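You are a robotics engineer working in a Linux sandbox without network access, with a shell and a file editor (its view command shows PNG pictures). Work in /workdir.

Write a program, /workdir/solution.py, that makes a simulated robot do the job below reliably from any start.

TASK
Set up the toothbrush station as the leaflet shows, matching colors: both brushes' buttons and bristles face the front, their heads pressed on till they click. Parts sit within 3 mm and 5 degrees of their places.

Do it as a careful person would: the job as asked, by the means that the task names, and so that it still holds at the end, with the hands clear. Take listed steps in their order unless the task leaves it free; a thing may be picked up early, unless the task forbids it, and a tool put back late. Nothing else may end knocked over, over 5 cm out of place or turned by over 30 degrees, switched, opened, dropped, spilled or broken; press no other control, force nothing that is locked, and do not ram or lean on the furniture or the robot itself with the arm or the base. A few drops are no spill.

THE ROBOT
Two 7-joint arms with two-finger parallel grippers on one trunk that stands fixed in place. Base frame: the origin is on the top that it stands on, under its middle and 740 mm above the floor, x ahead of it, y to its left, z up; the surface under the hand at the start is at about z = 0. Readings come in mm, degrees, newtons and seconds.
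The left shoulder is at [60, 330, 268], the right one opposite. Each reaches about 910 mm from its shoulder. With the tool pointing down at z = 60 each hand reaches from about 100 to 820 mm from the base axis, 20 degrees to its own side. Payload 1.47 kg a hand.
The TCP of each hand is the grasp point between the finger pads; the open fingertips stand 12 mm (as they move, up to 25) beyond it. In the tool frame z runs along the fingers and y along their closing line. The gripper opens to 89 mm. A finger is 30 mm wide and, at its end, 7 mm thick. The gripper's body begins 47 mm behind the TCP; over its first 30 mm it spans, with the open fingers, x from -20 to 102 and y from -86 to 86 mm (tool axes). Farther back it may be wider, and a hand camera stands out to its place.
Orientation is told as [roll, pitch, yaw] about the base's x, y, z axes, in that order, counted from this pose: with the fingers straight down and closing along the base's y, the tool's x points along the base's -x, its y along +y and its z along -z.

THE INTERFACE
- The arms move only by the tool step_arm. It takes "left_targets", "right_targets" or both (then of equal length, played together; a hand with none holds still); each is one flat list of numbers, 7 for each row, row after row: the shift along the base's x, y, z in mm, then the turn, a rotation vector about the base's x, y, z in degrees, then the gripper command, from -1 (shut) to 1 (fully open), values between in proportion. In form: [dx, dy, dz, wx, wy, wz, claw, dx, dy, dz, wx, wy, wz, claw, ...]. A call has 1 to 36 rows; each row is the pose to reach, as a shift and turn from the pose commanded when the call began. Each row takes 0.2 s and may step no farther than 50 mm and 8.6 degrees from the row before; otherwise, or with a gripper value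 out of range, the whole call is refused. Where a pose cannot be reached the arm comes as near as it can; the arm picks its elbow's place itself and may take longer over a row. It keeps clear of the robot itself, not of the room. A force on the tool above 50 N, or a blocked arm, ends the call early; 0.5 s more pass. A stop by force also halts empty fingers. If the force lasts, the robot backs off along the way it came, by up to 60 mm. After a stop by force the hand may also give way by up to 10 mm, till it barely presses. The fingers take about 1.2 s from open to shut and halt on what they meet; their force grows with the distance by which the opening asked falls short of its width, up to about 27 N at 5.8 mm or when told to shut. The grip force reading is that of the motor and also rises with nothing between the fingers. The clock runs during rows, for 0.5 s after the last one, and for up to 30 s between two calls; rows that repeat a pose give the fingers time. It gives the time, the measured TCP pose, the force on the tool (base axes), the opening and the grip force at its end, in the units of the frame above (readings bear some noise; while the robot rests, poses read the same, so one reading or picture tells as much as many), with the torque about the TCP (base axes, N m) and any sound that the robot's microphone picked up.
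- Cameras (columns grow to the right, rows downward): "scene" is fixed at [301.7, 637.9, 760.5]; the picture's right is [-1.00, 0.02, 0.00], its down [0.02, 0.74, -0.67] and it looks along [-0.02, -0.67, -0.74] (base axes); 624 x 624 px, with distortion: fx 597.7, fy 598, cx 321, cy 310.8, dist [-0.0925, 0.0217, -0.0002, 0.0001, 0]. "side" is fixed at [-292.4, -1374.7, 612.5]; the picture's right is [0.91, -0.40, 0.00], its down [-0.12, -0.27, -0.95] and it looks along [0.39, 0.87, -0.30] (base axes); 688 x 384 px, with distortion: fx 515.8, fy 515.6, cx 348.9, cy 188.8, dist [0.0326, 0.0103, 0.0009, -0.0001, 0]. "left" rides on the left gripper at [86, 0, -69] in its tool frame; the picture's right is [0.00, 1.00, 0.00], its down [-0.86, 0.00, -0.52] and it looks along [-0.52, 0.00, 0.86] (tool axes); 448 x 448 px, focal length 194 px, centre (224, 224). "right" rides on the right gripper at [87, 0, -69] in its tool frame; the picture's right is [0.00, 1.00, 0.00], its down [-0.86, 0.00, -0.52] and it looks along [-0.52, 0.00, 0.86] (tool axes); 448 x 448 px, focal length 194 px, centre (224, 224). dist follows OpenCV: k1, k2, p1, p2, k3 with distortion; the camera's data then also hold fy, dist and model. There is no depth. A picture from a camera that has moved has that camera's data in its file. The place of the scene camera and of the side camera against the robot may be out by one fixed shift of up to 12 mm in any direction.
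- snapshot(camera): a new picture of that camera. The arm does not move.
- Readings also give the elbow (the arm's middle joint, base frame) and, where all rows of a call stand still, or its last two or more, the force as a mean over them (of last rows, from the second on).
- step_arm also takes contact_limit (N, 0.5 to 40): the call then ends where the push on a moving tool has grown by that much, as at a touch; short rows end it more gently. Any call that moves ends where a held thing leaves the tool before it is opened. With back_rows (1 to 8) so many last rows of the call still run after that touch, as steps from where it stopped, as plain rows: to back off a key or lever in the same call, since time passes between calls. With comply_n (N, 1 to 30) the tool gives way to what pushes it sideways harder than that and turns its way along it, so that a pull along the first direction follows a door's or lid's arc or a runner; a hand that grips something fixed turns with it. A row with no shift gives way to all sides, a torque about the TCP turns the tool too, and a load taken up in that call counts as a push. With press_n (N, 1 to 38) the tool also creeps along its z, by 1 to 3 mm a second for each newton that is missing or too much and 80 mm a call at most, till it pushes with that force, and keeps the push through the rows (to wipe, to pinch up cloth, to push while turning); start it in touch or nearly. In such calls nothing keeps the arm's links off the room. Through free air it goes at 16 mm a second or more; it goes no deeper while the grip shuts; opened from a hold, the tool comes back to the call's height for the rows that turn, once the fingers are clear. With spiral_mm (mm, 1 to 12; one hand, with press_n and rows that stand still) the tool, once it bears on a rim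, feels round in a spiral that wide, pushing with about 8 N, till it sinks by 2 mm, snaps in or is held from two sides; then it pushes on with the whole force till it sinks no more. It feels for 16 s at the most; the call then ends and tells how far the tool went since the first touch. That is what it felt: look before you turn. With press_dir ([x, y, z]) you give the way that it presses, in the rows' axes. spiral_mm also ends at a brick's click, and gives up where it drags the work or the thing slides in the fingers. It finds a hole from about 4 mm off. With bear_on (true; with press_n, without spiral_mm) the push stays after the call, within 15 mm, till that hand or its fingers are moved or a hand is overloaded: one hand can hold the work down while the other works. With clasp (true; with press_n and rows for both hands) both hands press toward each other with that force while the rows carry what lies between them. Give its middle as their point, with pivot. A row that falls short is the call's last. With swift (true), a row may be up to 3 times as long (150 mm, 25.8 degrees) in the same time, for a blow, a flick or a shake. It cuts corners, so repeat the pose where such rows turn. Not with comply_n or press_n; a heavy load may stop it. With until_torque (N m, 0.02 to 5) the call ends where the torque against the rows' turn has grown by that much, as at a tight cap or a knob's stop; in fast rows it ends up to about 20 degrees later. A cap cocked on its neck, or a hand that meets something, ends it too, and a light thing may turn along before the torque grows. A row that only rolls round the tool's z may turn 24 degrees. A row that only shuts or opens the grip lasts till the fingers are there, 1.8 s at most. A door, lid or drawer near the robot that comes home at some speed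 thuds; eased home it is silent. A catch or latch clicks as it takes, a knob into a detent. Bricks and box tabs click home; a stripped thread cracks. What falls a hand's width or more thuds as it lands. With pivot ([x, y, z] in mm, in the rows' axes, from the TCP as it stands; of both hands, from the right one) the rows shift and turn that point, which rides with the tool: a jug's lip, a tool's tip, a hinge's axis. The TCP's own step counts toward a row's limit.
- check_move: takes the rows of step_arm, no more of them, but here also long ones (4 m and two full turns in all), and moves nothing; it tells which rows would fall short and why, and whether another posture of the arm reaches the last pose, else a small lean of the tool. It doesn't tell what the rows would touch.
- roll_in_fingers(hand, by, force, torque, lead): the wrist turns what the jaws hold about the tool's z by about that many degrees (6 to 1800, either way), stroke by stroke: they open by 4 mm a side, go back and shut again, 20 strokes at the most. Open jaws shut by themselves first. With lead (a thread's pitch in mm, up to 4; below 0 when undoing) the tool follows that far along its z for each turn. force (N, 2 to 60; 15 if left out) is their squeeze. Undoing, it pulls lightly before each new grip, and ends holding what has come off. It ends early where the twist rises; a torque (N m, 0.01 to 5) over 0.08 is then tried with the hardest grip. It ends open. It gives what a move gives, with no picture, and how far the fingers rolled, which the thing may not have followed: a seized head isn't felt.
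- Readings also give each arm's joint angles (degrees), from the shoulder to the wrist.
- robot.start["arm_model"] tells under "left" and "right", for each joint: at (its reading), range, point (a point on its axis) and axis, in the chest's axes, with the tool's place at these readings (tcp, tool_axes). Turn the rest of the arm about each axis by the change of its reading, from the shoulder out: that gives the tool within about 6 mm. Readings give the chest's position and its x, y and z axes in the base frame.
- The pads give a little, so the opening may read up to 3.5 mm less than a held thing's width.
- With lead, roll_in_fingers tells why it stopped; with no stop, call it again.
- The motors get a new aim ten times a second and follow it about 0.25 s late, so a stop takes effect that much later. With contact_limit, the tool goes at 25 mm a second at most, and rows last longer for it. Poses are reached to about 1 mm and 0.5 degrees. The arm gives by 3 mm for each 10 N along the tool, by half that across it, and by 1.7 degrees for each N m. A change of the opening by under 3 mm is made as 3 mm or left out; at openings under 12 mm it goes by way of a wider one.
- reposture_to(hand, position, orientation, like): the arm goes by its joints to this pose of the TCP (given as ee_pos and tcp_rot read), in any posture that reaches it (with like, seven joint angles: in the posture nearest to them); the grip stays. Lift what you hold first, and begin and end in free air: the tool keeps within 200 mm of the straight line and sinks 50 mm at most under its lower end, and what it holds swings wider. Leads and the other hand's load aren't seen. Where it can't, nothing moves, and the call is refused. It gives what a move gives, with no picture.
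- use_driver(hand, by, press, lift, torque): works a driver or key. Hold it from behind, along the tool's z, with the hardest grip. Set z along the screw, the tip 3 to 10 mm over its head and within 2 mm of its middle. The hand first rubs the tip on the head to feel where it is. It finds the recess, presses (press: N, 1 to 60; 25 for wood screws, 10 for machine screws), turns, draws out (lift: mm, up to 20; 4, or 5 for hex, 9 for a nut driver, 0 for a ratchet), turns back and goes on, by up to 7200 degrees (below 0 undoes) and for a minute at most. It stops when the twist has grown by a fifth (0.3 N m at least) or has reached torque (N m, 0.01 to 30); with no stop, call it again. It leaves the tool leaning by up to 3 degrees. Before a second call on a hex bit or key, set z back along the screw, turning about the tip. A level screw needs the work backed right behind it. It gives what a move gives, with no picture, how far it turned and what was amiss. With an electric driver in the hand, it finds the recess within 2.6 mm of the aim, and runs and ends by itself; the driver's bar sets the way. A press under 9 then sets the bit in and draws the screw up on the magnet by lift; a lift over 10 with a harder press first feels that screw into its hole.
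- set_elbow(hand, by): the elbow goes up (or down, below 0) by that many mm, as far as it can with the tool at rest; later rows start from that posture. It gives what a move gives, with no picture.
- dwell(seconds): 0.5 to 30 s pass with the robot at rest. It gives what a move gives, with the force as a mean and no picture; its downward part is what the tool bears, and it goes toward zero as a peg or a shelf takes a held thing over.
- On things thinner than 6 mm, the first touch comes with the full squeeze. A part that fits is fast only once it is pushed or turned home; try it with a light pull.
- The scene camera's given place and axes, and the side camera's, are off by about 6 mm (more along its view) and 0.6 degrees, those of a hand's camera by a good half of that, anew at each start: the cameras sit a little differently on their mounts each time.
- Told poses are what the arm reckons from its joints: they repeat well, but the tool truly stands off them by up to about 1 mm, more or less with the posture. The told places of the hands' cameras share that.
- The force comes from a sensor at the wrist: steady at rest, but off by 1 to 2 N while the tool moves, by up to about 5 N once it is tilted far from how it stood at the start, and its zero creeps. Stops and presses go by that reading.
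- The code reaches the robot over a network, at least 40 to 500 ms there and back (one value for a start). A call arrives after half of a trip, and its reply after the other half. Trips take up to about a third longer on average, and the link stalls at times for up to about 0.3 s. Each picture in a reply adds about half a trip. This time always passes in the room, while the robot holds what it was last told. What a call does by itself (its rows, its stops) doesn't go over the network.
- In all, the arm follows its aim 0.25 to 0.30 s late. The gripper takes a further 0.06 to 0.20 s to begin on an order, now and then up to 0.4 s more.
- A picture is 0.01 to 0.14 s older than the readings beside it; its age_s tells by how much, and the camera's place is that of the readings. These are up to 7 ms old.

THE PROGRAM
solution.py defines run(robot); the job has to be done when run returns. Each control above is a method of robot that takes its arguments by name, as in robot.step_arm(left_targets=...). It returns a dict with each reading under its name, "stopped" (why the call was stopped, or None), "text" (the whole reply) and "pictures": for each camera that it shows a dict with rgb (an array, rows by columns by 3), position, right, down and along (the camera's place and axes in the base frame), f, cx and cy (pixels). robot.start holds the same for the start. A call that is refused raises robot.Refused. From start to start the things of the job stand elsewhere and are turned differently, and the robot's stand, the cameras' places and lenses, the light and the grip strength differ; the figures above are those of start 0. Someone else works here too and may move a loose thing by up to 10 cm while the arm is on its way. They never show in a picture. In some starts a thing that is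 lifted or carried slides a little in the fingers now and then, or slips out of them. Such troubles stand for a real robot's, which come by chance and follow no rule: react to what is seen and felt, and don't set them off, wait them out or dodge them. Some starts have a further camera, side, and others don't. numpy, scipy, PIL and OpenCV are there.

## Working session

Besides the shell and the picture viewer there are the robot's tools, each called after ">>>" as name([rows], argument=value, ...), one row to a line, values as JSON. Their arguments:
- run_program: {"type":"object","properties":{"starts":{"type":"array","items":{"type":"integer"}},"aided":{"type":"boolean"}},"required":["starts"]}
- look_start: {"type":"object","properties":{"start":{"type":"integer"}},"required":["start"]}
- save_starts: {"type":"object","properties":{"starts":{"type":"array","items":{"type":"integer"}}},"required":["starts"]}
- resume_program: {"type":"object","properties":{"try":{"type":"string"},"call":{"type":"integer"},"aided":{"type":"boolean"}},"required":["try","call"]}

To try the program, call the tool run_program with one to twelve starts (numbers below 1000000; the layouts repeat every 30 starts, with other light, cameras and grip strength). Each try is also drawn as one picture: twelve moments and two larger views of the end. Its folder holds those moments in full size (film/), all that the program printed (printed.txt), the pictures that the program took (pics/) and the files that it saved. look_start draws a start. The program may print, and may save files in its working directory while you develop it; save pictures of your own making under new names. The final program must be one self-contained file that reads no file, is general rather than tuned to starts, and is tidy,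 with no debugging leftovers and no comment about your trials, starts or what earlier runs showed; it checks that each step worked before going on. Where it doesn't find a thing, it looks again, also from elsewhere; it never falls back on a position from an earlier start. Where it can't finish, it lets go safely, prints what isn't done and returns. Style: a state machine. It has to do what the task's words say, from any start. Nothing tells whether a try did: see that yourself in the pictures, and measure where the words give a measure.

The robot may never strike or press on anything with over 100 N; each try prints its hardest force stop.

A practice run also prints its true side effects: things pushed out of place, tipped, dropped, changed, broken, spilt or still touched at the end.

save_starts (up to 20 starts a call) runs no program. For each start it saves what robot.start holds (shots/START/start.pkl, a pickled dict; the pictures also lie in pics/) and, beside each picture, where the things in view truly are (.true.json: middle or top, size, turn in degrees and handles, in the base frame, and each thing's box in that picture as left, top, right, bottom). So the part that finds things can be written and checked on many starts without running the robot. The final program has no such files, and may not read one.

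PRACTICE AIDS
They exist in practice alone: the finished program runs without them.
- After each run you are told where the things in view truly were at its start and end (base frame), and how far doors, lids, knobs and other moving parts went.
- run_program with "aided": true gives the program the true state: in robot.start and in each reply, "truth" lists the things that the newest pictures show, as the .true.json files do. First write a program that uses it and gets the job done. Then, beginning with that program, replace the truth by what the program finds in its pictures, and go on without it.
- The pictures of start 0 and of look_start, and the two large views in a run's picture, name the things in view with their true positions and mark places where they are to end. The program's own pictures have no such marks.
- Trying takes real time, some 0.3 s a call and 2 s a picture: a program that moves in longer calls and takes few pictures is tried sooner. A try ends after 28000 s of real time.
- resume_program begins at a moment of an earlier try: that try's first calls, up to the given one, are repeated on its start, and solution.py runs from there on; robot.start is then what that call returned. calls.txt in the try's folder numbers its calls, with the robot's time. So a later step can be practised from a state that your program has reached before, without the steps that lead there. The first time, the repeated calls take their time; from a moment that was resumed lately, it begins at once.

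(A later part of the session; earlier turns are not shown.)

```bash
cd /workdir; wc -l src/*; cat src/a_geom.py src/b_things.py
```

```text
  184 src/a_geom.py
  187 src/b_things.py
  395 src/c_sight.py
  263 src/d_scene.py
  147 src/e_arms.py
  335 src/f_plan.py
  401 src/g_job.py
 1912 total
"""Sets up the toothbrush station: a state machine over two arms, guided by the hand cameras."""
import heapq
import itertools
import re
from collections import Counter, namedtuple
from contextlib import suppress
from functools import cached_property, lru_cache, partial

import cv2
import numpy as np
from scipy.spatial.transform import Rotation

# ---------------------------------------------------------------------- poses (4 x 4; mm and degrees)

X, Y, Z = np.eye(3)
SAME = np.eye(4)


def pose(at=(0, 0, 0), turn=(0, 0, 0)):
    """A pose from a place and a rotation vector."""
    out = np.eye(4)
    out[:3, :3] = cv2.Rodrigues(np.radians(np.array(turn, float)))[0]
    out[:3, 3] = at
    return out


def spin(axis, angle):
    return pose(turn=axis * angle)


def inverse(p):
    out = np.eye(4)
    out[:3, :3] = p[:3, :3].T
    out[:3, 3] = -p[:3, :3].T @ p[:3, 3]
    return out


def apply(p, points):
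    return np.asarray(points, float) @ p[:3, :3].T + p[:3, 3]


def unit(v):
    return v / np.maximum(np.linalg.norm(v, axis=-1, keepdims=True), 1e-9)


def turn_between(a, b):
    """The rotation vector, in base axes, that takes pose a's axes to pose b's."""
    return Rotation.from_matrix(b[:3, :3] @ a[:3, :3].T).as_rotvec(degrees=True)


def angle_between(a, b):
    return float(np.linalg.norm(turn_between(a, b)))


def distance(a, b):
    return float(np.linalg.norm(a[:3, 3] - b[:3, 3]))


def blend(a, b, share):
    out = pose(turn=turn_between(a, b) * share) @ a
    out[:3, 3] = a[:3, 3] + (b[:3, 3] - a[:3, 3]) * share
    return out


def lean(p):
    """The angle of a pose's z from straight up."""
    return float(np.degrees(np.arccos(np.clip(p[2, 2], -1, 1))))


def lean_and_yaw(p):
    """Splits a pose's turn into a yaw and the level rotation vector that then tips it."""
    tip = unit(np.cross(Z, p[:3, 2])) * lean(p)
    level = pose(turn=-tip) @ p
    return tip, float(np.degrees(np.arctan2(level[1, 0], level[0, 0])))


def upright(p):
    return pose(p[:3, 3], Z * lean_and_yaw(p)[1])


def nearest_turn(angle, to=0.0):
    return to + (angle - to + 180) % 360 - 180


DOWN = spin(Y, 180)


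def tool_pose(at, yaw=0.0, pitch=0.0, roll=0.0):
    return pose(at) @ spin(Z, yaw) @ spin(Y, pitch) @ spin(X, roll) @ DOWN


# ---------------------------------------------------------------------- convex solids

class Solid:
    """A convex solid lofted through a stack of outlines, with sample points along its edges."""

    def __init__(self, rings, material, step=2.0):
        rings = np.array(rings, float)
        k, n, _ = rings.shape
        self.rings, self.material, self.corners = rings, material, rings.reshape(-1, 3)
        self.middle = self.corners.mean(0)
        self.radius = np.linalg.norm(self.corners - self.middle, axis=1).max()
        ahead = np.roll(rings, -1, axis=1)
        sides = np.cross(ahead[:-1] - rings[:-1], rings[1:] - rings[:-1]).reshape(-1, 3)
        caps = [np.cross(r - r.mean(0), a - r.mean(0)).sum(0) for r, a in zip(rings[[0, -1]], ahead[[0, -1]])]
        anchors = np.vstack([rings[:-1].reshape(-1, 3), rings[0, :1], rings[-1, :1]])
        normals = unit(np.vstack([sides, caps]))
        self.normals = normals * np.sign(((anchors - self.middle) * normals).sum(1))[:, None]
        self.offsets = (anchors * self.normals).sum(1)
        side = np.arange((k - 1) * n).reshape(k - 1, n)
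        layers = np.vstack([np.full(n, side.size), side, np.full(n, side.size + 1)])
        starts = np.vstack([self.corners, rings[:-1].reshape(-1, 3)])
        spans = np.vstack([ahead.reshape(-1, 3), rings[1:].reshape(-1, 3)]) - starts
        faces = np.vstack([np.stack([layers[:-1].ravel(), layers[1:].ravel()], 1),
                           np.stack([side.ravel(), np.roll(side, 1, axis=1).ravel()], 1)])
        counts = np.maximum(1, np.round(np.linalg.norm(spans, axis=1) / step)).astype(int)
        edge = np.repeat(np.arange(len(counts)), counts)
        share = np.concatenate([(np.arange(c) + 0.5) / c for c in counts])
        self.points = starts[edge] + spans[edge] * share[:, None]
        self.spans = spans[edge] / counts[edge, None]
        self.faces = faces[edge]
        self.sharp = (self.normals[self.faces[:, 0]] * self.normals[self.faces[:, 1]]).sum(1) < 0.6

    def outline(self, eye):
        """Which edge samples lie on the silhouette or on a crease that faces the eye.

        The glossy grey faces mirror the board at a glancing angle, and then count as turned away.
        """
        glance = 0.3 * np.linalg.norm(eye - self.middle) * (self.material == "grey")
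        front = (self.normals @ eye - self.offsets > glance)[self.faces]
        return (front[:, 0] != front[:, 1]) | (self.sharp & front[:, 0])

    def hit(self, eye, rays):
        """How far along each unit ray the solid begins (inf where it is missed)."""
        depth = np.full(len(rays), np.inf)
        to = self.middle - eye
        near = np.flatnonzero(to @ to - (rays @ to) ** 2 < self.radius ** 2)
        if len(near):
            rate = rays[near] @ self.normals.T
            at = (self.offsets - self.normals @ eye) / np.where(rate == 0, 1e-12, rate)
            enter = np.where(rate < 0, at, -np.inf).max(1)
            leave = np.where(rate >= 0, at, np.inf).min(1)
            depth[near] = np.where((enter < leave) & (enter > 0), enter, np.inf)
        return depth

    def room(self, points):
        """A lower bound of each point's distance from the solid (below 0 inside)."""
        return (points @ self.normals.T - self.offsets).max(1)

    def skin(self, count):
        """Points spread over the surface, and their outward normals."""
        rings = np.vstack([self.rings[:1] * 0 + self.rings[0].mean(0), self.rings,
                           self.rings[:1] * 0 + self.rings[-1].mean(0)])
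        ahead = np.roll(rings, -1, axis=1)
        triangles = np.concatenate([np.stack([rings[:-1], ahead[:-1], rings[1:]], 2),
                                    np.stack([ahead[1:], rings[1:], ahead[:-1]], 2)]).reshape(-1, 3, 3)
        areas = np.linalg.norm(np.cross(triangles[:, 1] - triangles[:, 0], triangles[:, 2] - triangles[:, 0]), axis=1)
        chosen = np.searchsorted(np.cumsum(areas) / areas.sum(), (np.arange(count) + 0.5) / count)
        shares = np.random.default_rng(0).dirichlet(np.ones(3), count)
        points = (triangles[chosen] * shares[:, :, None]).sum(1)
        return points, self.normals[(points @ self.normals.T - self.offsets).argmax(1)]


def lathe(profile, material, place=SAME, sides=32):
    """A solid of revolution about z from (z, radius) pairs."""
    angles = np.arange(sides) * 2 * np.pi / sides
    grow = 2 / (1 + np.cos(np.pi / sides))
    rings = [np.stack([r * grow * np.cos(angles), r * grow * np.sin(angles), np.full(sides, z)], 1)
             for z, r in profile]
    return Solid(apply(place, rings), material)


def block(xs, ys, zs, material, corner=0.0, place=SAME, step=2.0):
    """A box whose edges along z are rounded by corner."""
    outline = [(xs[i] + corner * (np.cos(a) + 1 - 2 * i), ys[j] + corner * (np.sin(a) + 1 - 2 * j))
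               for quarter, (i, j) in enumerate([(1, 1), (0, 1), (0, 0), (1, 0)])
               for a in np.radians(90 * quarter + np.linspace(0, 90, 6 if corner else 1))]
    return Solid(apply(place, [[(x, y, z) for x, y in outline] for z in zs]), material, step)


def wedge(*layers):
    """A solid of the gripper through level rectangles, each given as (z, xs, ys)."""
    return Solid([[(xs[1], ys[1], z), (xs[0], ys[1], z), (xs[0], ys[0], z), (xs[1], ys[0], z)]
                  for z, xs, ys in layers], "hidden", step=50)


# ---------------------------------------------------------------------- the things and the gripper
# A part's own frame has its origin at its foot, x to its back, y to its left and z up.

BOARD_TOP = 8.0
STANDING = 8.5
BOARD_HALF = np.array([160.0, 390.0])
BASE_TOP = 26.0

# Where the fingers may take a part: a point midway between them, the width there, how far the tips go past the
# point, the yaws of the hand that are allowed (None: any), a cost, and whether the pads square it by flat faces.
Hold = namedtuple("Hold", "at width depth yaws cost flat", defaults=[False])

# Where a part belongs: on what, its place there, the way in, that way's length past the mouth, from how
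# far out the part starts along it, and how high above its resting place it goes in.
Seat = namedtuple("Seat", "on at way length hover lift", defaults=[0])


class Thing:
    """A rigid thing, searched for by its first solid in steps of grain.

    Its pose is in the base frame, or in the tool's frame while an arm holds it. A thing that is round has no
    face; one that is round but for a button or bristles has these as its mark. Sand marks a timer's lower end,
    and only the taper tells a cup's ends apart.
    """

    def __init__(self, name, solids, grain, holds=(), seat=None, faced=True, mark=None, sand=None, tapered=False):
        self.name, self.solids, self.holds, self.seat = name, solids, holds, seat
        self.faced, self.mark, self.sand, self.tapered = faced, mark, sand, tapered
        self.key, self.grain, self.lit = solids[0], grain, [solid for solid in solids if solid.material == "lit"]
        self.corners = np.vstack([s.corners for s in solids])
        self.low, self.high = self.corners.min(0), self.corners.max(0)
        self.middle = self.pivot = (self.low + self.high) / 2
        self.pose = self.holder = None
        self.placed = self.clicked = False

    @property
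    def clicks(self):
        """Whether it is a push fit on another part."""
        return self.seat.on.seat is not None

    @property
    def slides(self):
        """Whether it goes into its seat from the side."""
        return not self.seat.way[2]

    @property
    def centre(self):
        return apply(self.pose, self.middle)

    @property
    def reversed(self):
        """Its pose when turned end for end where it rests."""
        if abs(self.pose[2, 2]) > 0.7:
            return self.pose @ pose(2 * self.middle) @ spin(Y, 180)
        return pose(self.centre) @ spin(Z, 180) @ pose(-self.centre) @ self.pose

    @lru_cache(None)
    def cloud(self):
        """Surface points a few millimetres apart."""
        points = np.vstack([s.points for s in self.solids] + [s.skin(int(s.radius ** 2) + 20)[0] for s in self.solids])
        return points[np.unique(np.round(points / max(4.0, self.grain * 0.7)), axis=0, return_index=True)[1]]

    @lru_cache(None)
    def probes(self, only=None):
        """Surface points that show, with their normals and tints: all over the thing, or only on one solid."""
        found, solids = [], [only] if only else [solid for solid in self.solids if solid.material not in ("lit", "tube")]
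        for solid in solids:
            points, normals = solid.skin(max(32, 160 // len(solids), int(2 * solid.radius)))
            bare = np.all([other.room(points + normals * 0.5) > 0 for other in self.solids], axis=0)
            tints = np.full(bare.sum(), TINT_OF[MATERIALS.index(solid.material)], np.int32)
            found.append((points[bare].astype(np.float32), normals[bare].astype(np.float32), tints))
        return [np.concatenate(column) for column in zip(*found)]


def make_walls(board):
    """What stands round the board and is kept clear of: the table, the leaflet, and what lies past either end."""
    x, y = BOARD_HALF
    walls = [wedge((-100, (-900, 900), (-900, 900)), (-BOARD_TOP, (-900, 900), (-900, 900))),
             wedge((-100, (-x, x), (-y, y)), (0, (-x, x), (-y, y))),
             wedge((-BOARD_TOP, (x + 16, x + 400), (-260, 260)), (265, (x + 150, x + 400), (-260, 260)))]
    walls += [wedge((-BOARD_TOP, (-x, x + 400), sorted((side * (y + 12), side * 900))),
                    (80, (-x, x + 400), sorted((side * (y + 70), side * 900)))) for side in (1, -1)]
    return [Solid(apply(board.pose, wall.rings), "hidden", step=500) for wall in walls]


def make_board():
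    return Thing("board", [block((-160, 160), (-390, 390), (-BOARD_TOP, 0), "board", 12, step=8)], 24)


def make_base():
    solids = [lathe([(BASE_TOP, 18.5), (48, 18.5)], colour, pose((-18, y, 0)))
              for colour, y in (("pink", -30), ("blue", 30))]
    solids += [block((-50, 50), (-130, 130), (0, BASE_TOP), "grey", 15),
               block((-50.05, -49), (-46.2, 46.2), (4.2, 19), "black"),
               lathe([(BASE_TOP, 15), (42, 15)], "white", pose((31, 0, 0)))]
    solids += [lathe([(BASE_TOP, 25), (30, 25), (34, 23)], "white", pose((0, y, 0))) for y in (92, -92)]
    for colour, y in (("green", -80), ("yellow", -104)):
        solids += [lathe([(33, 9.3), (34.1, 9.3)], colour, pose((0, y, 0)), 16),
                   lathe([(34, 2.5), (48, 2.5), (50, 1)], "white", pose((0, y, 0)), 8)]
    return Thing("base", solids, 8)


def make_drawer(base):
    tray, plate, knob = ((0, 72.4), (-44.7, 44.7)), ((-4, 0), (-50, 50)), ((-24, -4), (-8, 8))
    solids = [block(*tray, (0, 11.9), "white", 3), block(*plate, (0, 18.4), "white"), block(*knob, (0, 17.9), "white")]
    rim = [((69.4, 72.4), (-42, 42)), ((2, 70), (41.7, 44.7)), ((2, 70), (-44.7, -41.7))]
    solids += [block(*face, (z - 0.1, z), "lit") for face, z in [(plate, 18.5), (knob, 18)] + [(r, 12) for r in rim]]
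    holds = [Hold(at, 16, depth, (yaw,), cost + yaw / 60, True)
             for at, depth, cost in (((-22.5, 0, 10), 7, 0), ((-20, 0, 9), 3, 2)) for yaw in (0, 180)]
    holds += [Hold((34.2, y, 8), 76.4, 5, (90, -90), 6) for y in (27, -27)]
    return Thing("drawer", solids, 8, holds, Seat(base, (-50, 0, 4.2), X, 72.4, 90, 1.8))


def make_timer(base):
    solids = [lathe([(71, 10.8), (79.5, 10.8)], "orange"), lathe([(0, 10.8), (8, 10.8)], "orange"),
              lathe([(8, 10.5), (71, 10.5)], "tube")]
    holds = [Hold((0, 0, 68), 21.6, 15, None, 0), Hold((0, 0, 45), 21.6, 10, None, 2),
             Hold((0, 0, 14), 21.6, 12, None, 3)]
    return Thing("sand timer", solids, 4, holds, Seat(base, (31, 0, BASE_TOP), -Z, 16, 46), faced=False, sand=16 * Z)


def make_head(colour, seat):
    solids = [block((-11, -2.3), (-4, 4), (59.5, 76), colour), lathe([(0, 6.3), (1, 6.9), (10, 6.9)], colour, sides=16),
              lathe([(10, 7), (24, 7), (36, 4.6)], "white", sides=16), lathe([(36, 4.6), (54.5, 3.2)], "white", sides=16),
              block((-2.3, 2.6), (-5.3, 5.3), (54.5, 77.5), "white", 1.5)]
    holds = [Hold((-4.2, 0, 68), 14, 11, (90, -90), 0, True), Hold((0, 0, 16), 14, 6, None, 32)]
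    return Thing(colour + " head", solids, 3, holds, seat, mark=solids[0])


def make_cover(base):
    solids = [lathe([(90, 28.4), (93.5, 28.2), (95.5, 26.5)], "lid"), lathe([(0, 28.9), (90, 28.9)], "glass"),
              lathe([(96, 8.4), (99, 9.3), (106.8, 9.3), (109, 8), (110, 4.5)], "white", sides=16)]
    holds = [Hold((0, 0, 104), 18, 6, None, 0), Hold((0, 0, 72), 58, 12, None, 6)]
    return Thing("cover", solids, 4, holds, Seat(base, (0, -92, BASE_TOP), -Z, 8, 110), faced=False)


def make_cup(base):
    holds = [Hold((0, 0, 68), 53.5, 12, None, 0), Hold((0, 0, 48), 54.5, 12, None, 2),
             Hold((0, 0, 16), 56, 12, None, 3)]
    return Thing("cup", [lathe([(0, 28.3), (78.5, 25.9), (80, 24.4)], "red")], 8, holds,
                 Seat(base, (0, 92, BASE_TOP), -Z, 8, 36), faced=False, tapered=True)


def make_handle(colour, base, y):
    button = pose((0, 0, 103.1), (0, -90, 0))
    solids = [lathe([(85, 14), (110, 13.25), (139.6, 10.95), (146.6, 6.3)], colour),
              lathe([(0, 13), (2, 14), (85, 14)], "white"),
              lathe([(146.6, 2.5), (162.4, 2.5), (165, 1)], "steel", sides=8),
              lathe([(12, 5.1), (14.6, 5.1)], "white", button, 16)]
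    holds = [Hold((0, 0, 128), 24.4, 13, (0, 15, -15, 30, -30), 0), Hold((0, 0, 128), 24.4, 13, None, 13),
             Hold((0, 0, 66), 28, 8, None, 14)]
    return Thing(colour + " handle", solids, 5, holds, Seat(base, (-18, y, BASE_TOP), -Z, 22, 50),
                 mark=lathe([(14, 3.2), (14.6, 3.2)], "white", button, 16))


def make_parts(base):
    """The parts in the leaflet's order."""
    pink, blue = make_handle("pink", base, -30), make_handle("blue", base, 30)
    spares = [make_head(colour, Seat(base, (0, y, 34), -Z, 16, 42)) for colour, y in (("yellow", -104), ("green", -80))]
    heads = [make_head(colour, Seat(handle, (0, 0, 146.6), -Z, 18.4, 44))
             for colour, handle in (("blue", blue), ("pink", pink))]
    return [make_drawer(base), make_timer(base), *spares, make_cover(base), make_cup(base), pink, blue, *heads]


def tip_reach(gap):
    """How far the fingertips stand beyond the TCP at this opening."""
    return float(np.sqrt(55 ** 2 - (gap / 2 - 8.9) ** 2) - 30)


@lru_cache(None)
def gripper(gap):
    """The hand's solids in the tool frame, for an opening in whole millimetres."""
    tip, half, elbow, wide, link = tip_reach(gap), gap / 2, 53 + 0.4 * gap, (-15, 15), (-17, 17)
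    solids = []
    for side in (1, -1):
        def across(inner, outer):
            return sorted((side * inner, side * outer))
        solids += [wedge((tip - 6, wide, across(half, half + 7)), (tip, wide, across(half, half + 7))),
                   wedge((tip - 38, wide, across(half, half + 12)), (tip - 6, wide, across(half, half + 12))),
                   wedge((tip - 58, link, across(half, elbow)), (tip - 38, link, across(half, half + 18))),
                   wedge((-70, link, across(10, elbow)), (tip - 58, link, across(half, elbow)))]
    return solids + [wedge((-130, (-37, 37), (-52, 52)), (-47, (-26.5, 26.5), (-52, 52))),
                     wedge((-120, (-60, -30), (-25, 25)), (-75, (-60, -30), (-25, 25))),
                     wedge((-130, (30, 108), (-16, 16)), (-96, (30, 108), (-16, 16)), (-58, (68, 108), (-16, 16))),
                     lathe([(-300, 62), (-170, 62), (-130, 48)], "hidden", sides=8)]
```

```bash
cd /workdir; cat src/c_sight.py
```

```text
# ---------------------------------------------------------------------- pictures

# Each material's log brightness, log red/green and log blue/green, counted from the board's.
# The first ten are told apart by their tint; the rest count as white.
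COLOURS = {
    "white": (0.1, 0.135, 0.08), "board": (0, 0, 0), "glass": (-0.25, 0.0, 0.06), "lid": (-0.1, 0.05, 0.125),
    "red": (-0.85, 1.05, -0.06), "orange": (-0.5, 0.62, -0.55), "blue": (-0.85, -0.29, 0.6), "pink": (-0.55, 0.69, 0.31),
    "green": (-0.55, -0.36, -0.44), "yellow": (-0.25, 0.28, -0.78),
    "table": (0.25, 0.17, -0.02), "grey": (-0.6, 0.14, 0.14), "black": (-1.8, 0.13, 0.13),
    "steel": (-0.5, 0.15, 0.09), "tube": (-0.2, 0.1, 0.02), "lit": (0.95, 0.135, 0.08), "hidden": (0, 0, 0),
}
SPREADS = (0.05, 0.027, 0.027, 0.03, 0.09, 0.09, 0.1, 0.08, 0.07, 0.08)
MATERIALS = list(COLOURS)
PALETTE = np.array([COLOURS[m] for m in MATERIALS])
TINTS = len(SPREADS)
TINT_OF = np.array([m if m < TINTS else 0 for m in range(len(MATERIALS))])
WHITE, BOARD, GLASS, LID, TUBE, TABLE, HIDDEN = map(MATERIALS.index, "white board glass lid tube table hidden".split())


def colour_features(rgb):
    log = np.log(np.maximum(rgb, 0) + 10.0)
    return np.stack([log.mean(-1), log[..., 0] - log[..., 1], log[..., 2] - log[..., 1]], -1)


def board_colour(rgb, guess):
    """The tint of the board: the common one nearest to the guess or, with no guess, the greenest common one."""
    features = colour_features(rgb[::3, ::3]).reshape(-1, 3)
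    tints = features[(features[:, 0] > 4) & (abs(features[:, 1] - features[:, 2]) < 0.6), 1:]
    tint = guess if guess is not None else np.median(tints[np.argsort(tints.sum(1))[:len(tints) // 8]], 0)
    for _ in range(4):
        near = tints[np.linalg.norm(tints - tint, axis=1) < 0.05]
        if len(near) < 1500:
            break
        tint = near.mean(0)
    return tint


def tint_shares(rgb, balance):
    """For each tint, how likely each pixel shows it. Strong colours may be paler or deeper than listed."""
    from_white = colour_features(rgb)[..., 1:] - (balance + PALETTE[0, 1:]).astype(np.float32)
    red, blue = np.moveaxis(from_white, -1, 0) * np.clip((252 - rgb.min(-1)) / 25, 0, 1)
    likes = []
    for (a, b), spread in zip((PALETTE[:TINTS, 1:] - PALETTE[0, 1:]).tolist(), SPREADS):
        strength = a * a + b * b
        share = np.clip((red * a + blue * b) / strength, 0.45, 1.4) if strength > 0.1 else 1
        miss = ((red - share * a) ** 2 + (blue - share * b) ** 2) / spread ** 2
        likes.append(np.square(np.square(np.square(1 / (1 + miss / 12)))) * (0.2 if strength > 0.1 else 1))
    shares = np.array(likes) / (sum(likes) + 1e-4)
    shares[[GLASS, LID]] = shares[GLASS] + shares[LID] + 0.35 * shares[WHITE]
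    shares[GLASS] += 0.25 * shares[BOARD]
    return shares


class Camera:
    """What is learnt about a hand's camera: how it truly sits on its mount, and its colour cast."""

    def __init__(self):
        self.mount, self.balance = np.zeros(6), None


class View:
    """A picture from a hand's camera, taken with the tool at a known pose."""

    def __init__(self, camera, picture, tool, hands):
        self.camera, self.tool, self.hands = camera, tool, hands
        self.rgb = picture["rgb"].astype(np.float32)
        self.size = np.array(self.rgb.shape[1::-1])
        self.focal, self.centre = float(picture["f"]), np.array([picture["cx"], picture["cy"]]) - 0.5
        self.told = pose(picture["position"])
        self.told[:3, :3] = Rotation.from_matrix(
            np.array([picture["right"], picture["down"], picture["along"]]).T).as_matrix()
        self.sway = np.zeros(4)
        self.balance = camera.balance = board_colour(self.rgb, camera.balance)

    @property
    def pose(self):
        return self.told @ pose(self.camera.mount[:3] + self.sway[:3], self.camera.mount[3:])

    @cached_property
    def tints(self):
        return tint_shares(cv2.GaussianBlur(self.rgb, (0, 0), 0.7), self.balance)

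    def frame_of(self, thing):
        """The frame in which a thing's pose is kept."""
        return self.tool if thing.holder else SAME

    def pixels(self, local):
        return self.centre + self.focal * local[..., :2] / np.maximum(local[..., 2:], 1)

    def colours(self, pixels):
        flat = pixels.reshape(len(pixels), -1, 2).astype(np.float32)
        found = cv2.remap(self.rgb, flat[..., 0], flat[..., 1], cv2.INTER_CUBIC, borderMode=cv2.BORDER_REPLICATE)
        return found.reshape(*pixels.shape[:-1], 3)

    def cast(self, pixels, things):
        """What should show at these pixels: its distance, its material and its solid's id."""
        rays = unit(np.hstack([(pixels - self.centre) / self.focal, np.ones((len(pixels), 1))]))
        depth, material, solid_id = np.full(len(rays), np.inf), np.full(len(rays), TABLE), np.zeros(len(rays), int)
        eye = self.pose
        for solids, place in self.hands + [(t.solids, self.frame_of(t) @ t.pose) for t in things]:
            local = inverse(place) @ eye
            turned = rays @ local[:3, :3].T
            for solid in solids:
                found = solid.hit(local[:3, 3], turned)
                nearer = found < depth
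                depth[nearer], material[nearer], solid_id[nearer] = (
                    found[nearer], MATERIALS.index(solid.material), id(solid))
        return depth, material, solid_id


# ---------------------------------------------------------------------- fitting outlines to edges

# The visible edge samples of a thing in a view: the points, how a shift of each moves it across its edge
# (camera axes), its miss in pixels, its length, its clearness, the step in brightness and the outward side.
Edges = namedtuple("Edges", "points slopes miss length clear step outward")


def expected_edges(view, thing, things):
    """The samples of a thing's outline that should show, with the change of colour across each."""
    place = inverse(view.pose) @ view.frame_of(thing) @ thing.pose
    eye = inverse(place)[:3, 3]
    chosen = [(s, s.outline(eye)) for s in thing.solids]
    points = apply(place, np.vstack([s.points[shows] for s, shows in chosen]))
    spans = np.vstack([s.spans[shows] for s, shows in chosen]) @ place[:3, :3].T
    owner = np.concatenate([np.full(shows.sum(), id(s)) for s, shows in chosen])
    at, along = view.pixels(points), view.pixels(points + spans / 2) - view.pixels(points - spans / 2)
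    keep = (at > 5).all(1) & (at < view.size - 6).all(1) & (points[:, 2] > 20) & (np.hypot(*along.T) > 0.2)
    points, owner, at, along = points[keep], owner[keep], at[keep], along[keep]
    across = unit(along[:, ::-1] * (-1, 1))
    depth, material, solid = (column.reshape(4, -1) for column in view.cast(
        np.vstack([at + across * step for step in (-0.4, 0.4, -1.6, 1.6)]), things))
    own = solid[:2] == owner
    keep = own.any(0) & (own | (depth[:2] > np.linalg.norm(points, axis=1) - 2.5)).all(0)
    keep &= (material[:2] == material[2:]).all(0) & (material != HIDDEN).all(0)
    keep &= (material[0] != material[1]) & (own | (material[:2] != GLASS)).all(0)
    change, outward = PALETTE[material[1]] - PALETTE[material[0]], 1.0 * own[0] - own[1]
    return points[keep], at[keep], along[keep], change[keep], outward[keep]


def find_edges(view, thing, things, reach):
    """Looks for each expected edge within reach pixels of where it should be."""
    points, at, along, change, outward = expected_edges(view, thing, things)
    if not len(points):
        return None
    length, along = np.minimum(np.hypot(*along.T), 3), unit(along)
    across, rows = along[:, ::-1] * (-1, 1), np.arange(len(at))
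    steps = np.arange(-reach - 1, reach + 1.01, 0.25)
    lines = at[:, None] + steps[:, None] * across[:, None]
    profile = np.mean([view.colours(lines + side * along[:, None]) for side in (-0.8, 0, 0.8)], 0)
    features = colour_features(profile)
    rise = features[:, 8:] - features[:, :-8]
    tint = change[:, 1:] / np.maximum(np.linalg.norm(change[:, 1:], axis=1), 0.08)[:, None]
    score = (rise[..., 1:] * tint[:, None]).sum(-1) + np.where(
        abs(change[:, :1]) > 0.65, 0.5 * rise[..., 0] * np.sign(change[:, :1]), 0.2 * abs(rise[..., 0]))
    best = (score * np.exp(-0.5 * (steps[4:-4] / reach) ** 2)).argmax(1)
    level = (profile * unit(profile[rows, best + 8] - profile[rows, best])[:, None]).sum(-1)
    steep, miss = np.maximum(level[:, 4:] - level[:, :-4], 0) ** 2 + 1e-9, steps[4:-4][best]
    for _ in range(4):
        weight = steep * np.exp(-0.5 * (steps[2:-2] - miss[:, None]) ** 2)
        miss = (weight * steps[2:-2]).sum(1) / weight.sum(1)
    slopes = np.column_stack([across, -(across * points[:, :2]).sum(1) / points[:, 2]]) * view.focal / points[:, 2:]
    clear = np.clip((score[rows, best] - 0.02) / 0.06, 0, 1)
    return Edges(points, slopes, miss, length, clear, np.tanh(2 * rise[rows, best, 0]), outward)


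# How far a pose may be off, as shifts along and turns about the axes of the frame that it is kept in.
LEVEL = (10, 10, 0.5, 0.2, 0.2, 20)
ANYHOW = (10, 10, 4, 10, 10, 20)
MOUNT = (4, 4, 6, 0.4, 0.4, 0.4)
# A view may be off by a shift in mm; bright patches and whole things may look larger by some pixels.
SWAY = (0.5, 0.5, 0.5, 0.3)
SWELL = 0.25

Match = namedtuple("Match", "share length")


def edge_rates(view, thing, edges, part, unknowns):
    """How each edge sample moves with the unknowns of a fit."""
    eye = inverse(view.frame_of(thing)) @ view.pose
    slopes, arms = edges.slopes @ eye[:3, :3].T, apply(eye, edges.points) - apply(thing.pose, thing.pivot)
    rates = np.zeros((len(slopes), unknowns))
    rates[:, part[thing]] = np.column_stack([slopes, np.radians(np.cross(arms, slopes)), edges.outward])
    rates[:, part[view]] = np.column_stack([-edges.slopes, edges.step])
    if view.camera in part:
        rates[:, part[view.camera]] = -np.hstack([edges.slopes, np.radians(np.cross(edges.points, edges.slopes))])
    return rates


def firmness_of(thing, sigmas):
    """How firmly a fit keeps to a pose. A faced thing may spin about its own axis as about the frame's z."""
    axis = np.r_[0, 0, 0, thing.pose[:3, 2], 0]
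    firmness = np.linalg.inv(np.diag(np.square(sigmas)) + np.outer(axis, axis) * sigmas[5] ** 2)
    return firmness if thing.faced else firmness + 100 * np.outer(axis, axis)


def fit(doubts, views, things, cameras=(), reaches=(5, 3, 1.5)):
    """Shifts the things in doubts, and the mounts of these cameras, till the outlines lie on the edges.

    Gives for each thing the share of its outline that was found, and that outline's length in pixels.
    """
    before = {thing: thing.pose for thing in doubts}
    sigmas = {thing: (*doubt, SWELL) for thing, doubt in doubts.items()}
    sigmas |= {camera: MOUNT for camera in cameras} | {view: SWAY for view in views}
    ends = np.cumsum([len(sigma) for sigma in sigmas.values()])
    part = {key: slice(end - len(sigma), end) for (key, sigma), end in zip(sigmas.items(), ends)}
    firmness = 1 / np.concatenate(list(sigmas.values())) ** 2
    for reach in reaches:
        seen = [(view, thing, find_edges(view, thing, things, reach)) for view in views for thing in doubts]
        seen = [(thing, edges, edge_rates(view, thing, edges, part, ends[-1]), edges.miss - view.sway[3] * edges.step)
                for view, thing, edges in seen if edges]
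        drift = [np.r_[apply(t.pose, t.pivot) - apply(before[t], t.pivot), turn_between(before[t], t.pose), 0] for t in doubts]
        tether, change = np.diag(firmness), np.zeros(ends[-1])
        for thing in doubts:
            tether[part[thing], part[thing]] = firmness_of(thing, sigmas[thing])
        homeward = -tether @ np.concatenate(drift + [c.mount for c in cameras] + [v.sway for v in views])
        for width in reach * np.array([0.8, 0.5, 0.35, 0.35]):
            stiffness, pull = tether.copy(), homeward.copy()
            for _, edges, rates, miss in seen:
                weight = edges.length * edges.clear / (1 + ((miss - rates @ change) / width) ** 2) ** 2
                stiffness += rates.T @ (rates * weight[:, None])
                pull += rates.T @ (weight * miss)
            change = np.linalg.solve(stiffness, pull)
        for thing in doubts:
            place, step = apply(thing.pose, thing.pivot), change[part[thing]]
            thing.pose = pose(place + step[:3], step[3:6]) @ pose(-place) @ thing.pose
        for camera in cameras:
            camera.mount = camera.mount + change[part[camera]]
        for view in views:
            view.sway = view.sway + change[part[view]]
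    tally = {thing: np.zeros(2) for thing in doubts}
    for thing, edges, rates, miss in seen:
        tally[thing] += (edges.length * edges.clear) @ (abs(miss - rates @ change) < 0.9), edges.length.sum()
    return {thing: Match(found / (length + 10), length) for thing, (found, length) in tally.items()}


# ---------------------------------------------------------------------- searching by colour

class Evidence:
    """Says how well poses of a thing agree with the colours in some views, beside the things known already."""
    STRIDE = 3

    def __init__(self, views, known):
        self.views, self.layers = views, []
        for view in views:
            columns, rows = (np.arange(1, n + 2, self.STRIDE) for n in view.size)
            grid = np.stack(np.meshgrid(columns, rows), -1)
            depth, material, _ = (a.reshape(grid.shape[:2]) for a in view.cast(grid.reshape(-1, 2), known))
            self.layers.append((depth.astype(np.float32), np.where(material == HIDDEN, -1, TINT_OF[material])))

    def at(self, index, local, tint, cap=0.1):
        """From -1 to 1 for points in a view's camera frame: whether their pixels have this tint.

        It is no more than cap where what lies behind may have that tint too.
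        """
        view, (depth, backdrop) = self.views[index], self.layers[index]
        x, y, z = local
        scale = np.float32(view.focal) / np.maximum(z, 1)
        u, v = (x * scale + np.float32(view.centre[0] + 0.5)), (y * scale + np.float32(view.centre[1] + 0.5))
        shows = (z > 20) & (u > 0) & (v > 0) & (u < view.size[0]) & (v < view.size[1])
        u, v = (u * shows).astype(np.int32), (v * shows).astype(np.int32)
        cell = v // self.STRIDE * depth.shape[1] + u // self.STRIDE
        shows &= (depth.take(cell) + 12) ** 2 > x * x + y * y + z * z
        value, behind = 2 * view.tints.take((tint * view.size[1] + v) * view.size[0] + u) - 1, backdrop.take(cell)
        shows &= (behind != GLASS) & (behind != LID) | (tint <= LID)
        return np.where((behind == tint) | (behind < 0), np.minimum(value, cap), value) * shows, shows

    def of_points(self, points, tint):
        return sum(self.at(index, apply(inverse(view.pose), points).T, tint)[0] for index, view in enumerate(self.views))

    def of_poses(self, thing, poses, only=None, of_mark=False):
        """For each pose, the summed evidence of the thing's probes and how many of them show."""
        points, normals, tints = thing.probes(only)
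        total = count = 0
        for index, view in enumerate(self.views):
            places = (inverse(view.pose) @ view.frame_of(thing) @ poses).astype(np.float32)
            turns, shifts = places[:, :3, :3], places[:, :3, 3]
            local = (turns.transpose(1, 0, 2).reshape(-1, 3) @ points.T).reshape(3, len(poses), -1) + shifts.T[..., None]
            toward = -np.einsum("nij,ni->nj", turns, shifts) @ normals.T - (points * normals).sum(1)
            facing = np.maximum(toward / np.linalg.norm(local, axis=0) - 0.3, 0) / len(points) if of_mark else toward > 0
            value, shows = self.at(index, local, tints, 1 if of_mark else 0.1)
            total, count = total + (value * facing).sum(1), count + (shows * facing).sum(1)
        return total, count

    def agreement(self, thing):
        total, count = self.of_poses(thing, thing.pose[None])
        return float(total[0] / (count[0] + 15))

    def denies(self, thing):
        """Whether the colours plainly speak against a thing's pose, both all over it and on its key solid."""
        tallies = [self.of_poses(thing, thing.pose[None], only) for only in (None, thing.key)]
        return all(count[0] > 20 and total[0] < -0.6 * count[0] for total, count in tallies)

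    def climb(self, thing, spread, rounds=5):
        """Moves a thing to the best pose nearby; it may shift, and turn about its pivot, by about spread."""
        random, mean, spread = np.random.default_rng(0), np.zeros(6), np.array(spread, float)
        about = apply(thing.pose, thing.pivot)
        for _ in range(rounds):
            tries = mean + spread * random.standard_normal((240, 6))
            tries[0] = mean
            poses = np.tile(SAME, (len(tries), 1, 1))
            poses[:, :3, :3] = Rotation.from_rotvec(tries[:, 3:], degrees=True).as_matrix()
            poses[:, :3, 3] = tries[:, :3] + about - poses[:, :3, :3] @ about
            best = tries[np.argsort(-self.of_poses(thing, poses @ thing.pose)[0])[:24]]
            mean, spread = best.mean(0), 0.8 * best.std(0) + 0.2 * spread
        thing.pose = pose(mean[:3] + about, mean[3:]) @ pose(-about) @ thing.pose

    def face(self, thing, gain=0):
        """Spins a thing about its own axis to where its mark shows best, if that is better by this gain."""
        poses = thing.pose @ np.array([spin(Z, angle) for angle in range(0, 360, 6)])
        scores = self.of_poses(thing, poses, thing.mark, of_mark=True)[0]
        scores = (2 * scores + np.roll(scores, 1) + np.roll(scores, -1)) / 4
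        if scores.max() > scores[0] + gain:
            thing.pose = poses[scores.argmax()]

    def right_end(self, thing):
        """Turns a lying timer end over end if its sand shows at the other end."""
        poses = thing.pose, thing.reversed
        warmth = 0
        for view in self.views:
            pixels = view.pixels(apply(inverse(view.pose), [apply(place, thing.sand) for place in poses]))
            if (view.cast(pixels, [thing])[1] == TUBE).all() and ((pixels > 0) & (pixels < view.size)).all():
                warmth += np.diff(colour_features(view.colours(pixels)) @ (0, 1, -1))[0]
        thing.pose = poses[int(warmth > 0)]

    def improved(self, thing, guess):
        """The best pose near a guess."""
        thing.pose, grain = guess, thing.grain
        self.climb(thing, (grain, grain, 0, 0, 0, 8 * thing.faced) if lean(guess) < 1 else (grain, grain, 4, 10, 10, 10))
        if thing.mark:
            self.face(thing)
        return thing.pose

    def line_guesses(self, thing, area, floor, count):
        """The level poses at which a thing's lit faces best match the lines that the views show at their height."""
        points, spans = np.vstack([s.points for s in thing.lit]), np.vstack([s.spans for s in thing.lit])
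        axes = [np.arange(low - 50, high + 50, 2.0) for low, high in zip(*area)]
        plane = np.stack(np.meshgrid(*axes, [floor + points[:, 2].mean()]), -1)[:, :, 0]
        lines = 0
        for view in self.views:
            local = apply(inverse(view.pose), plane)
            pixels = view.pixels(local)
            light = colour_features(view.colours(pixels))[..., 0]
            rise = cv2.Sobel(light, -1, 1, 0) + 1j * cv2.Sobel(light, -1, 0, 1)
            shows = (local[..., 2] > 20) & (pixels > 2).all(-1) & (pixels < view.size - 3).all(-1)
            lines = lines - shows * rise ** 2 / (abs(rise) ** 2 + 0.3)
        lines = [cv2.GaussianBlur(part.astype(np.float32), (0, 0), 1.5) for part in (lines.real, lines.imag)]
        scores = []
        for yaw in range(0, 360, 5):
            cells = np.round(apply(spin(Z, yaw), points - thing.middle)[:, :2] / 2).astype(int) + 40
            stencil = np.zeros((81, 81), np.complex64)
            np.add.at(stencil, tuple(cells.T[::-1]), (apply(spin(Z, yaw), unit(spans)) @ (1, 1j, 0)) ** 2)
            scores.append(cv2.filter2D(lines[0], -1, stencil.real) + cv2.filter2D(lines[1], -1, stencil.imag))
        scores, found = np.array(scores), []
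        for _ in range(count):
            turn, row, column = np.unravel_index(scores.argmax(), scores.shape)
            found.append(pose((*plane[row, column, :2], floor), Z * 5 * turn) @ pose(-thing.middle * (1, 1, 0)))
            scores[np.arange(turn - 6, turn + 7) % 72, max(row - 8, 0):row + 9, max(column - 8, 0):column + 9] = -np.inf
        return found

    def colour_guesses(self, thing, area, floor, tilt, count):
        """The likeliest distinct poses of a thing that rests within an area, each with its score."""
        turns = resting_turns(thing, tilt)
        height = floor + np.median(turns[:, 2, :3] @ thing.key.middle + turns[:, 2, 3])
        grid = np.stack(np.meshgrid(*(np.arange(low, high, thing.grain) for low, high in zip(*area)), [height]), -1)
        likely = self.of_points(grid.reshape(-1, 3), TINT_OF[MATERIALS.index(thing.key.material)])
        likely, blur = likely.reshape(grid.shape[:2]), thing.key.radius / thing.grain / 3
        likely = cv2.GaussianBlur(likely, (0, 0), blur) - 0.7 * cv2.GaussianBlur(likely, (0, 0), 4 * blur)
        peaks = np.flatnonzero(likely == cv2.dilate(likely, np.ones((5, 5))))
        peaks = peaks[np.argsort(-likely.ravel()[peaks])[:10 if len(turns) < 50 else 4]]
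        around = np.array([(i, j, 0) for i in (-1, 0, 1) for j in (-1, 0, 1)]) * thing.grain
        places = (grid.reshape(-1, 3)[peaks, None] + around).reshape(-1, 3) * (1, 1, 0) + floor * Z
        poses = np.repeat(turns[None], len(places), 0)
        poses[..., :3, 3] += places[:, None]
        poses = poses.reshape(-1, 4, 4)
        scores, found = self.of_poses(thing, poses)[0], []
        marks = poses[:, :3, :3] @ thing.corners[::len(thing.corners) // 7].T + poses[:, :3, 3:]
        for _ in range(count):
            best = scores.argmax()
            found.append((scores[best], poses[best]))
            scores = np.where(np.linalg.norm(marks - marks[best], axis=1).mean(1) < 4 * thing.grain, -np.inf, scores)
        return found


def resting_turns(thing, tilt):
    """Ways for a thing to rest on z = 0 at this tilt, with its key solid over the origin."""
    if tilt in (0, 180):
        turns = [spin(Z, yaw) @ spin(Y, tilt) for yaw in range(0, 360, 15 if thing.faced else 360)]
    else:
        turns = [spin(Z, way) @ spin(Y, tilt) @ spin(Z, yaw)
                 for way in range(0, 360, 15) for yaw in range(0, 360, 90 if thing.faced else 360)]
    for turn in turns:
        turn[:3, 3] = *-apply(turn, thing.key.middle)[:2], -apply(turn, thing.corners)[:, 2].min()
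    return np.array(turns)
```

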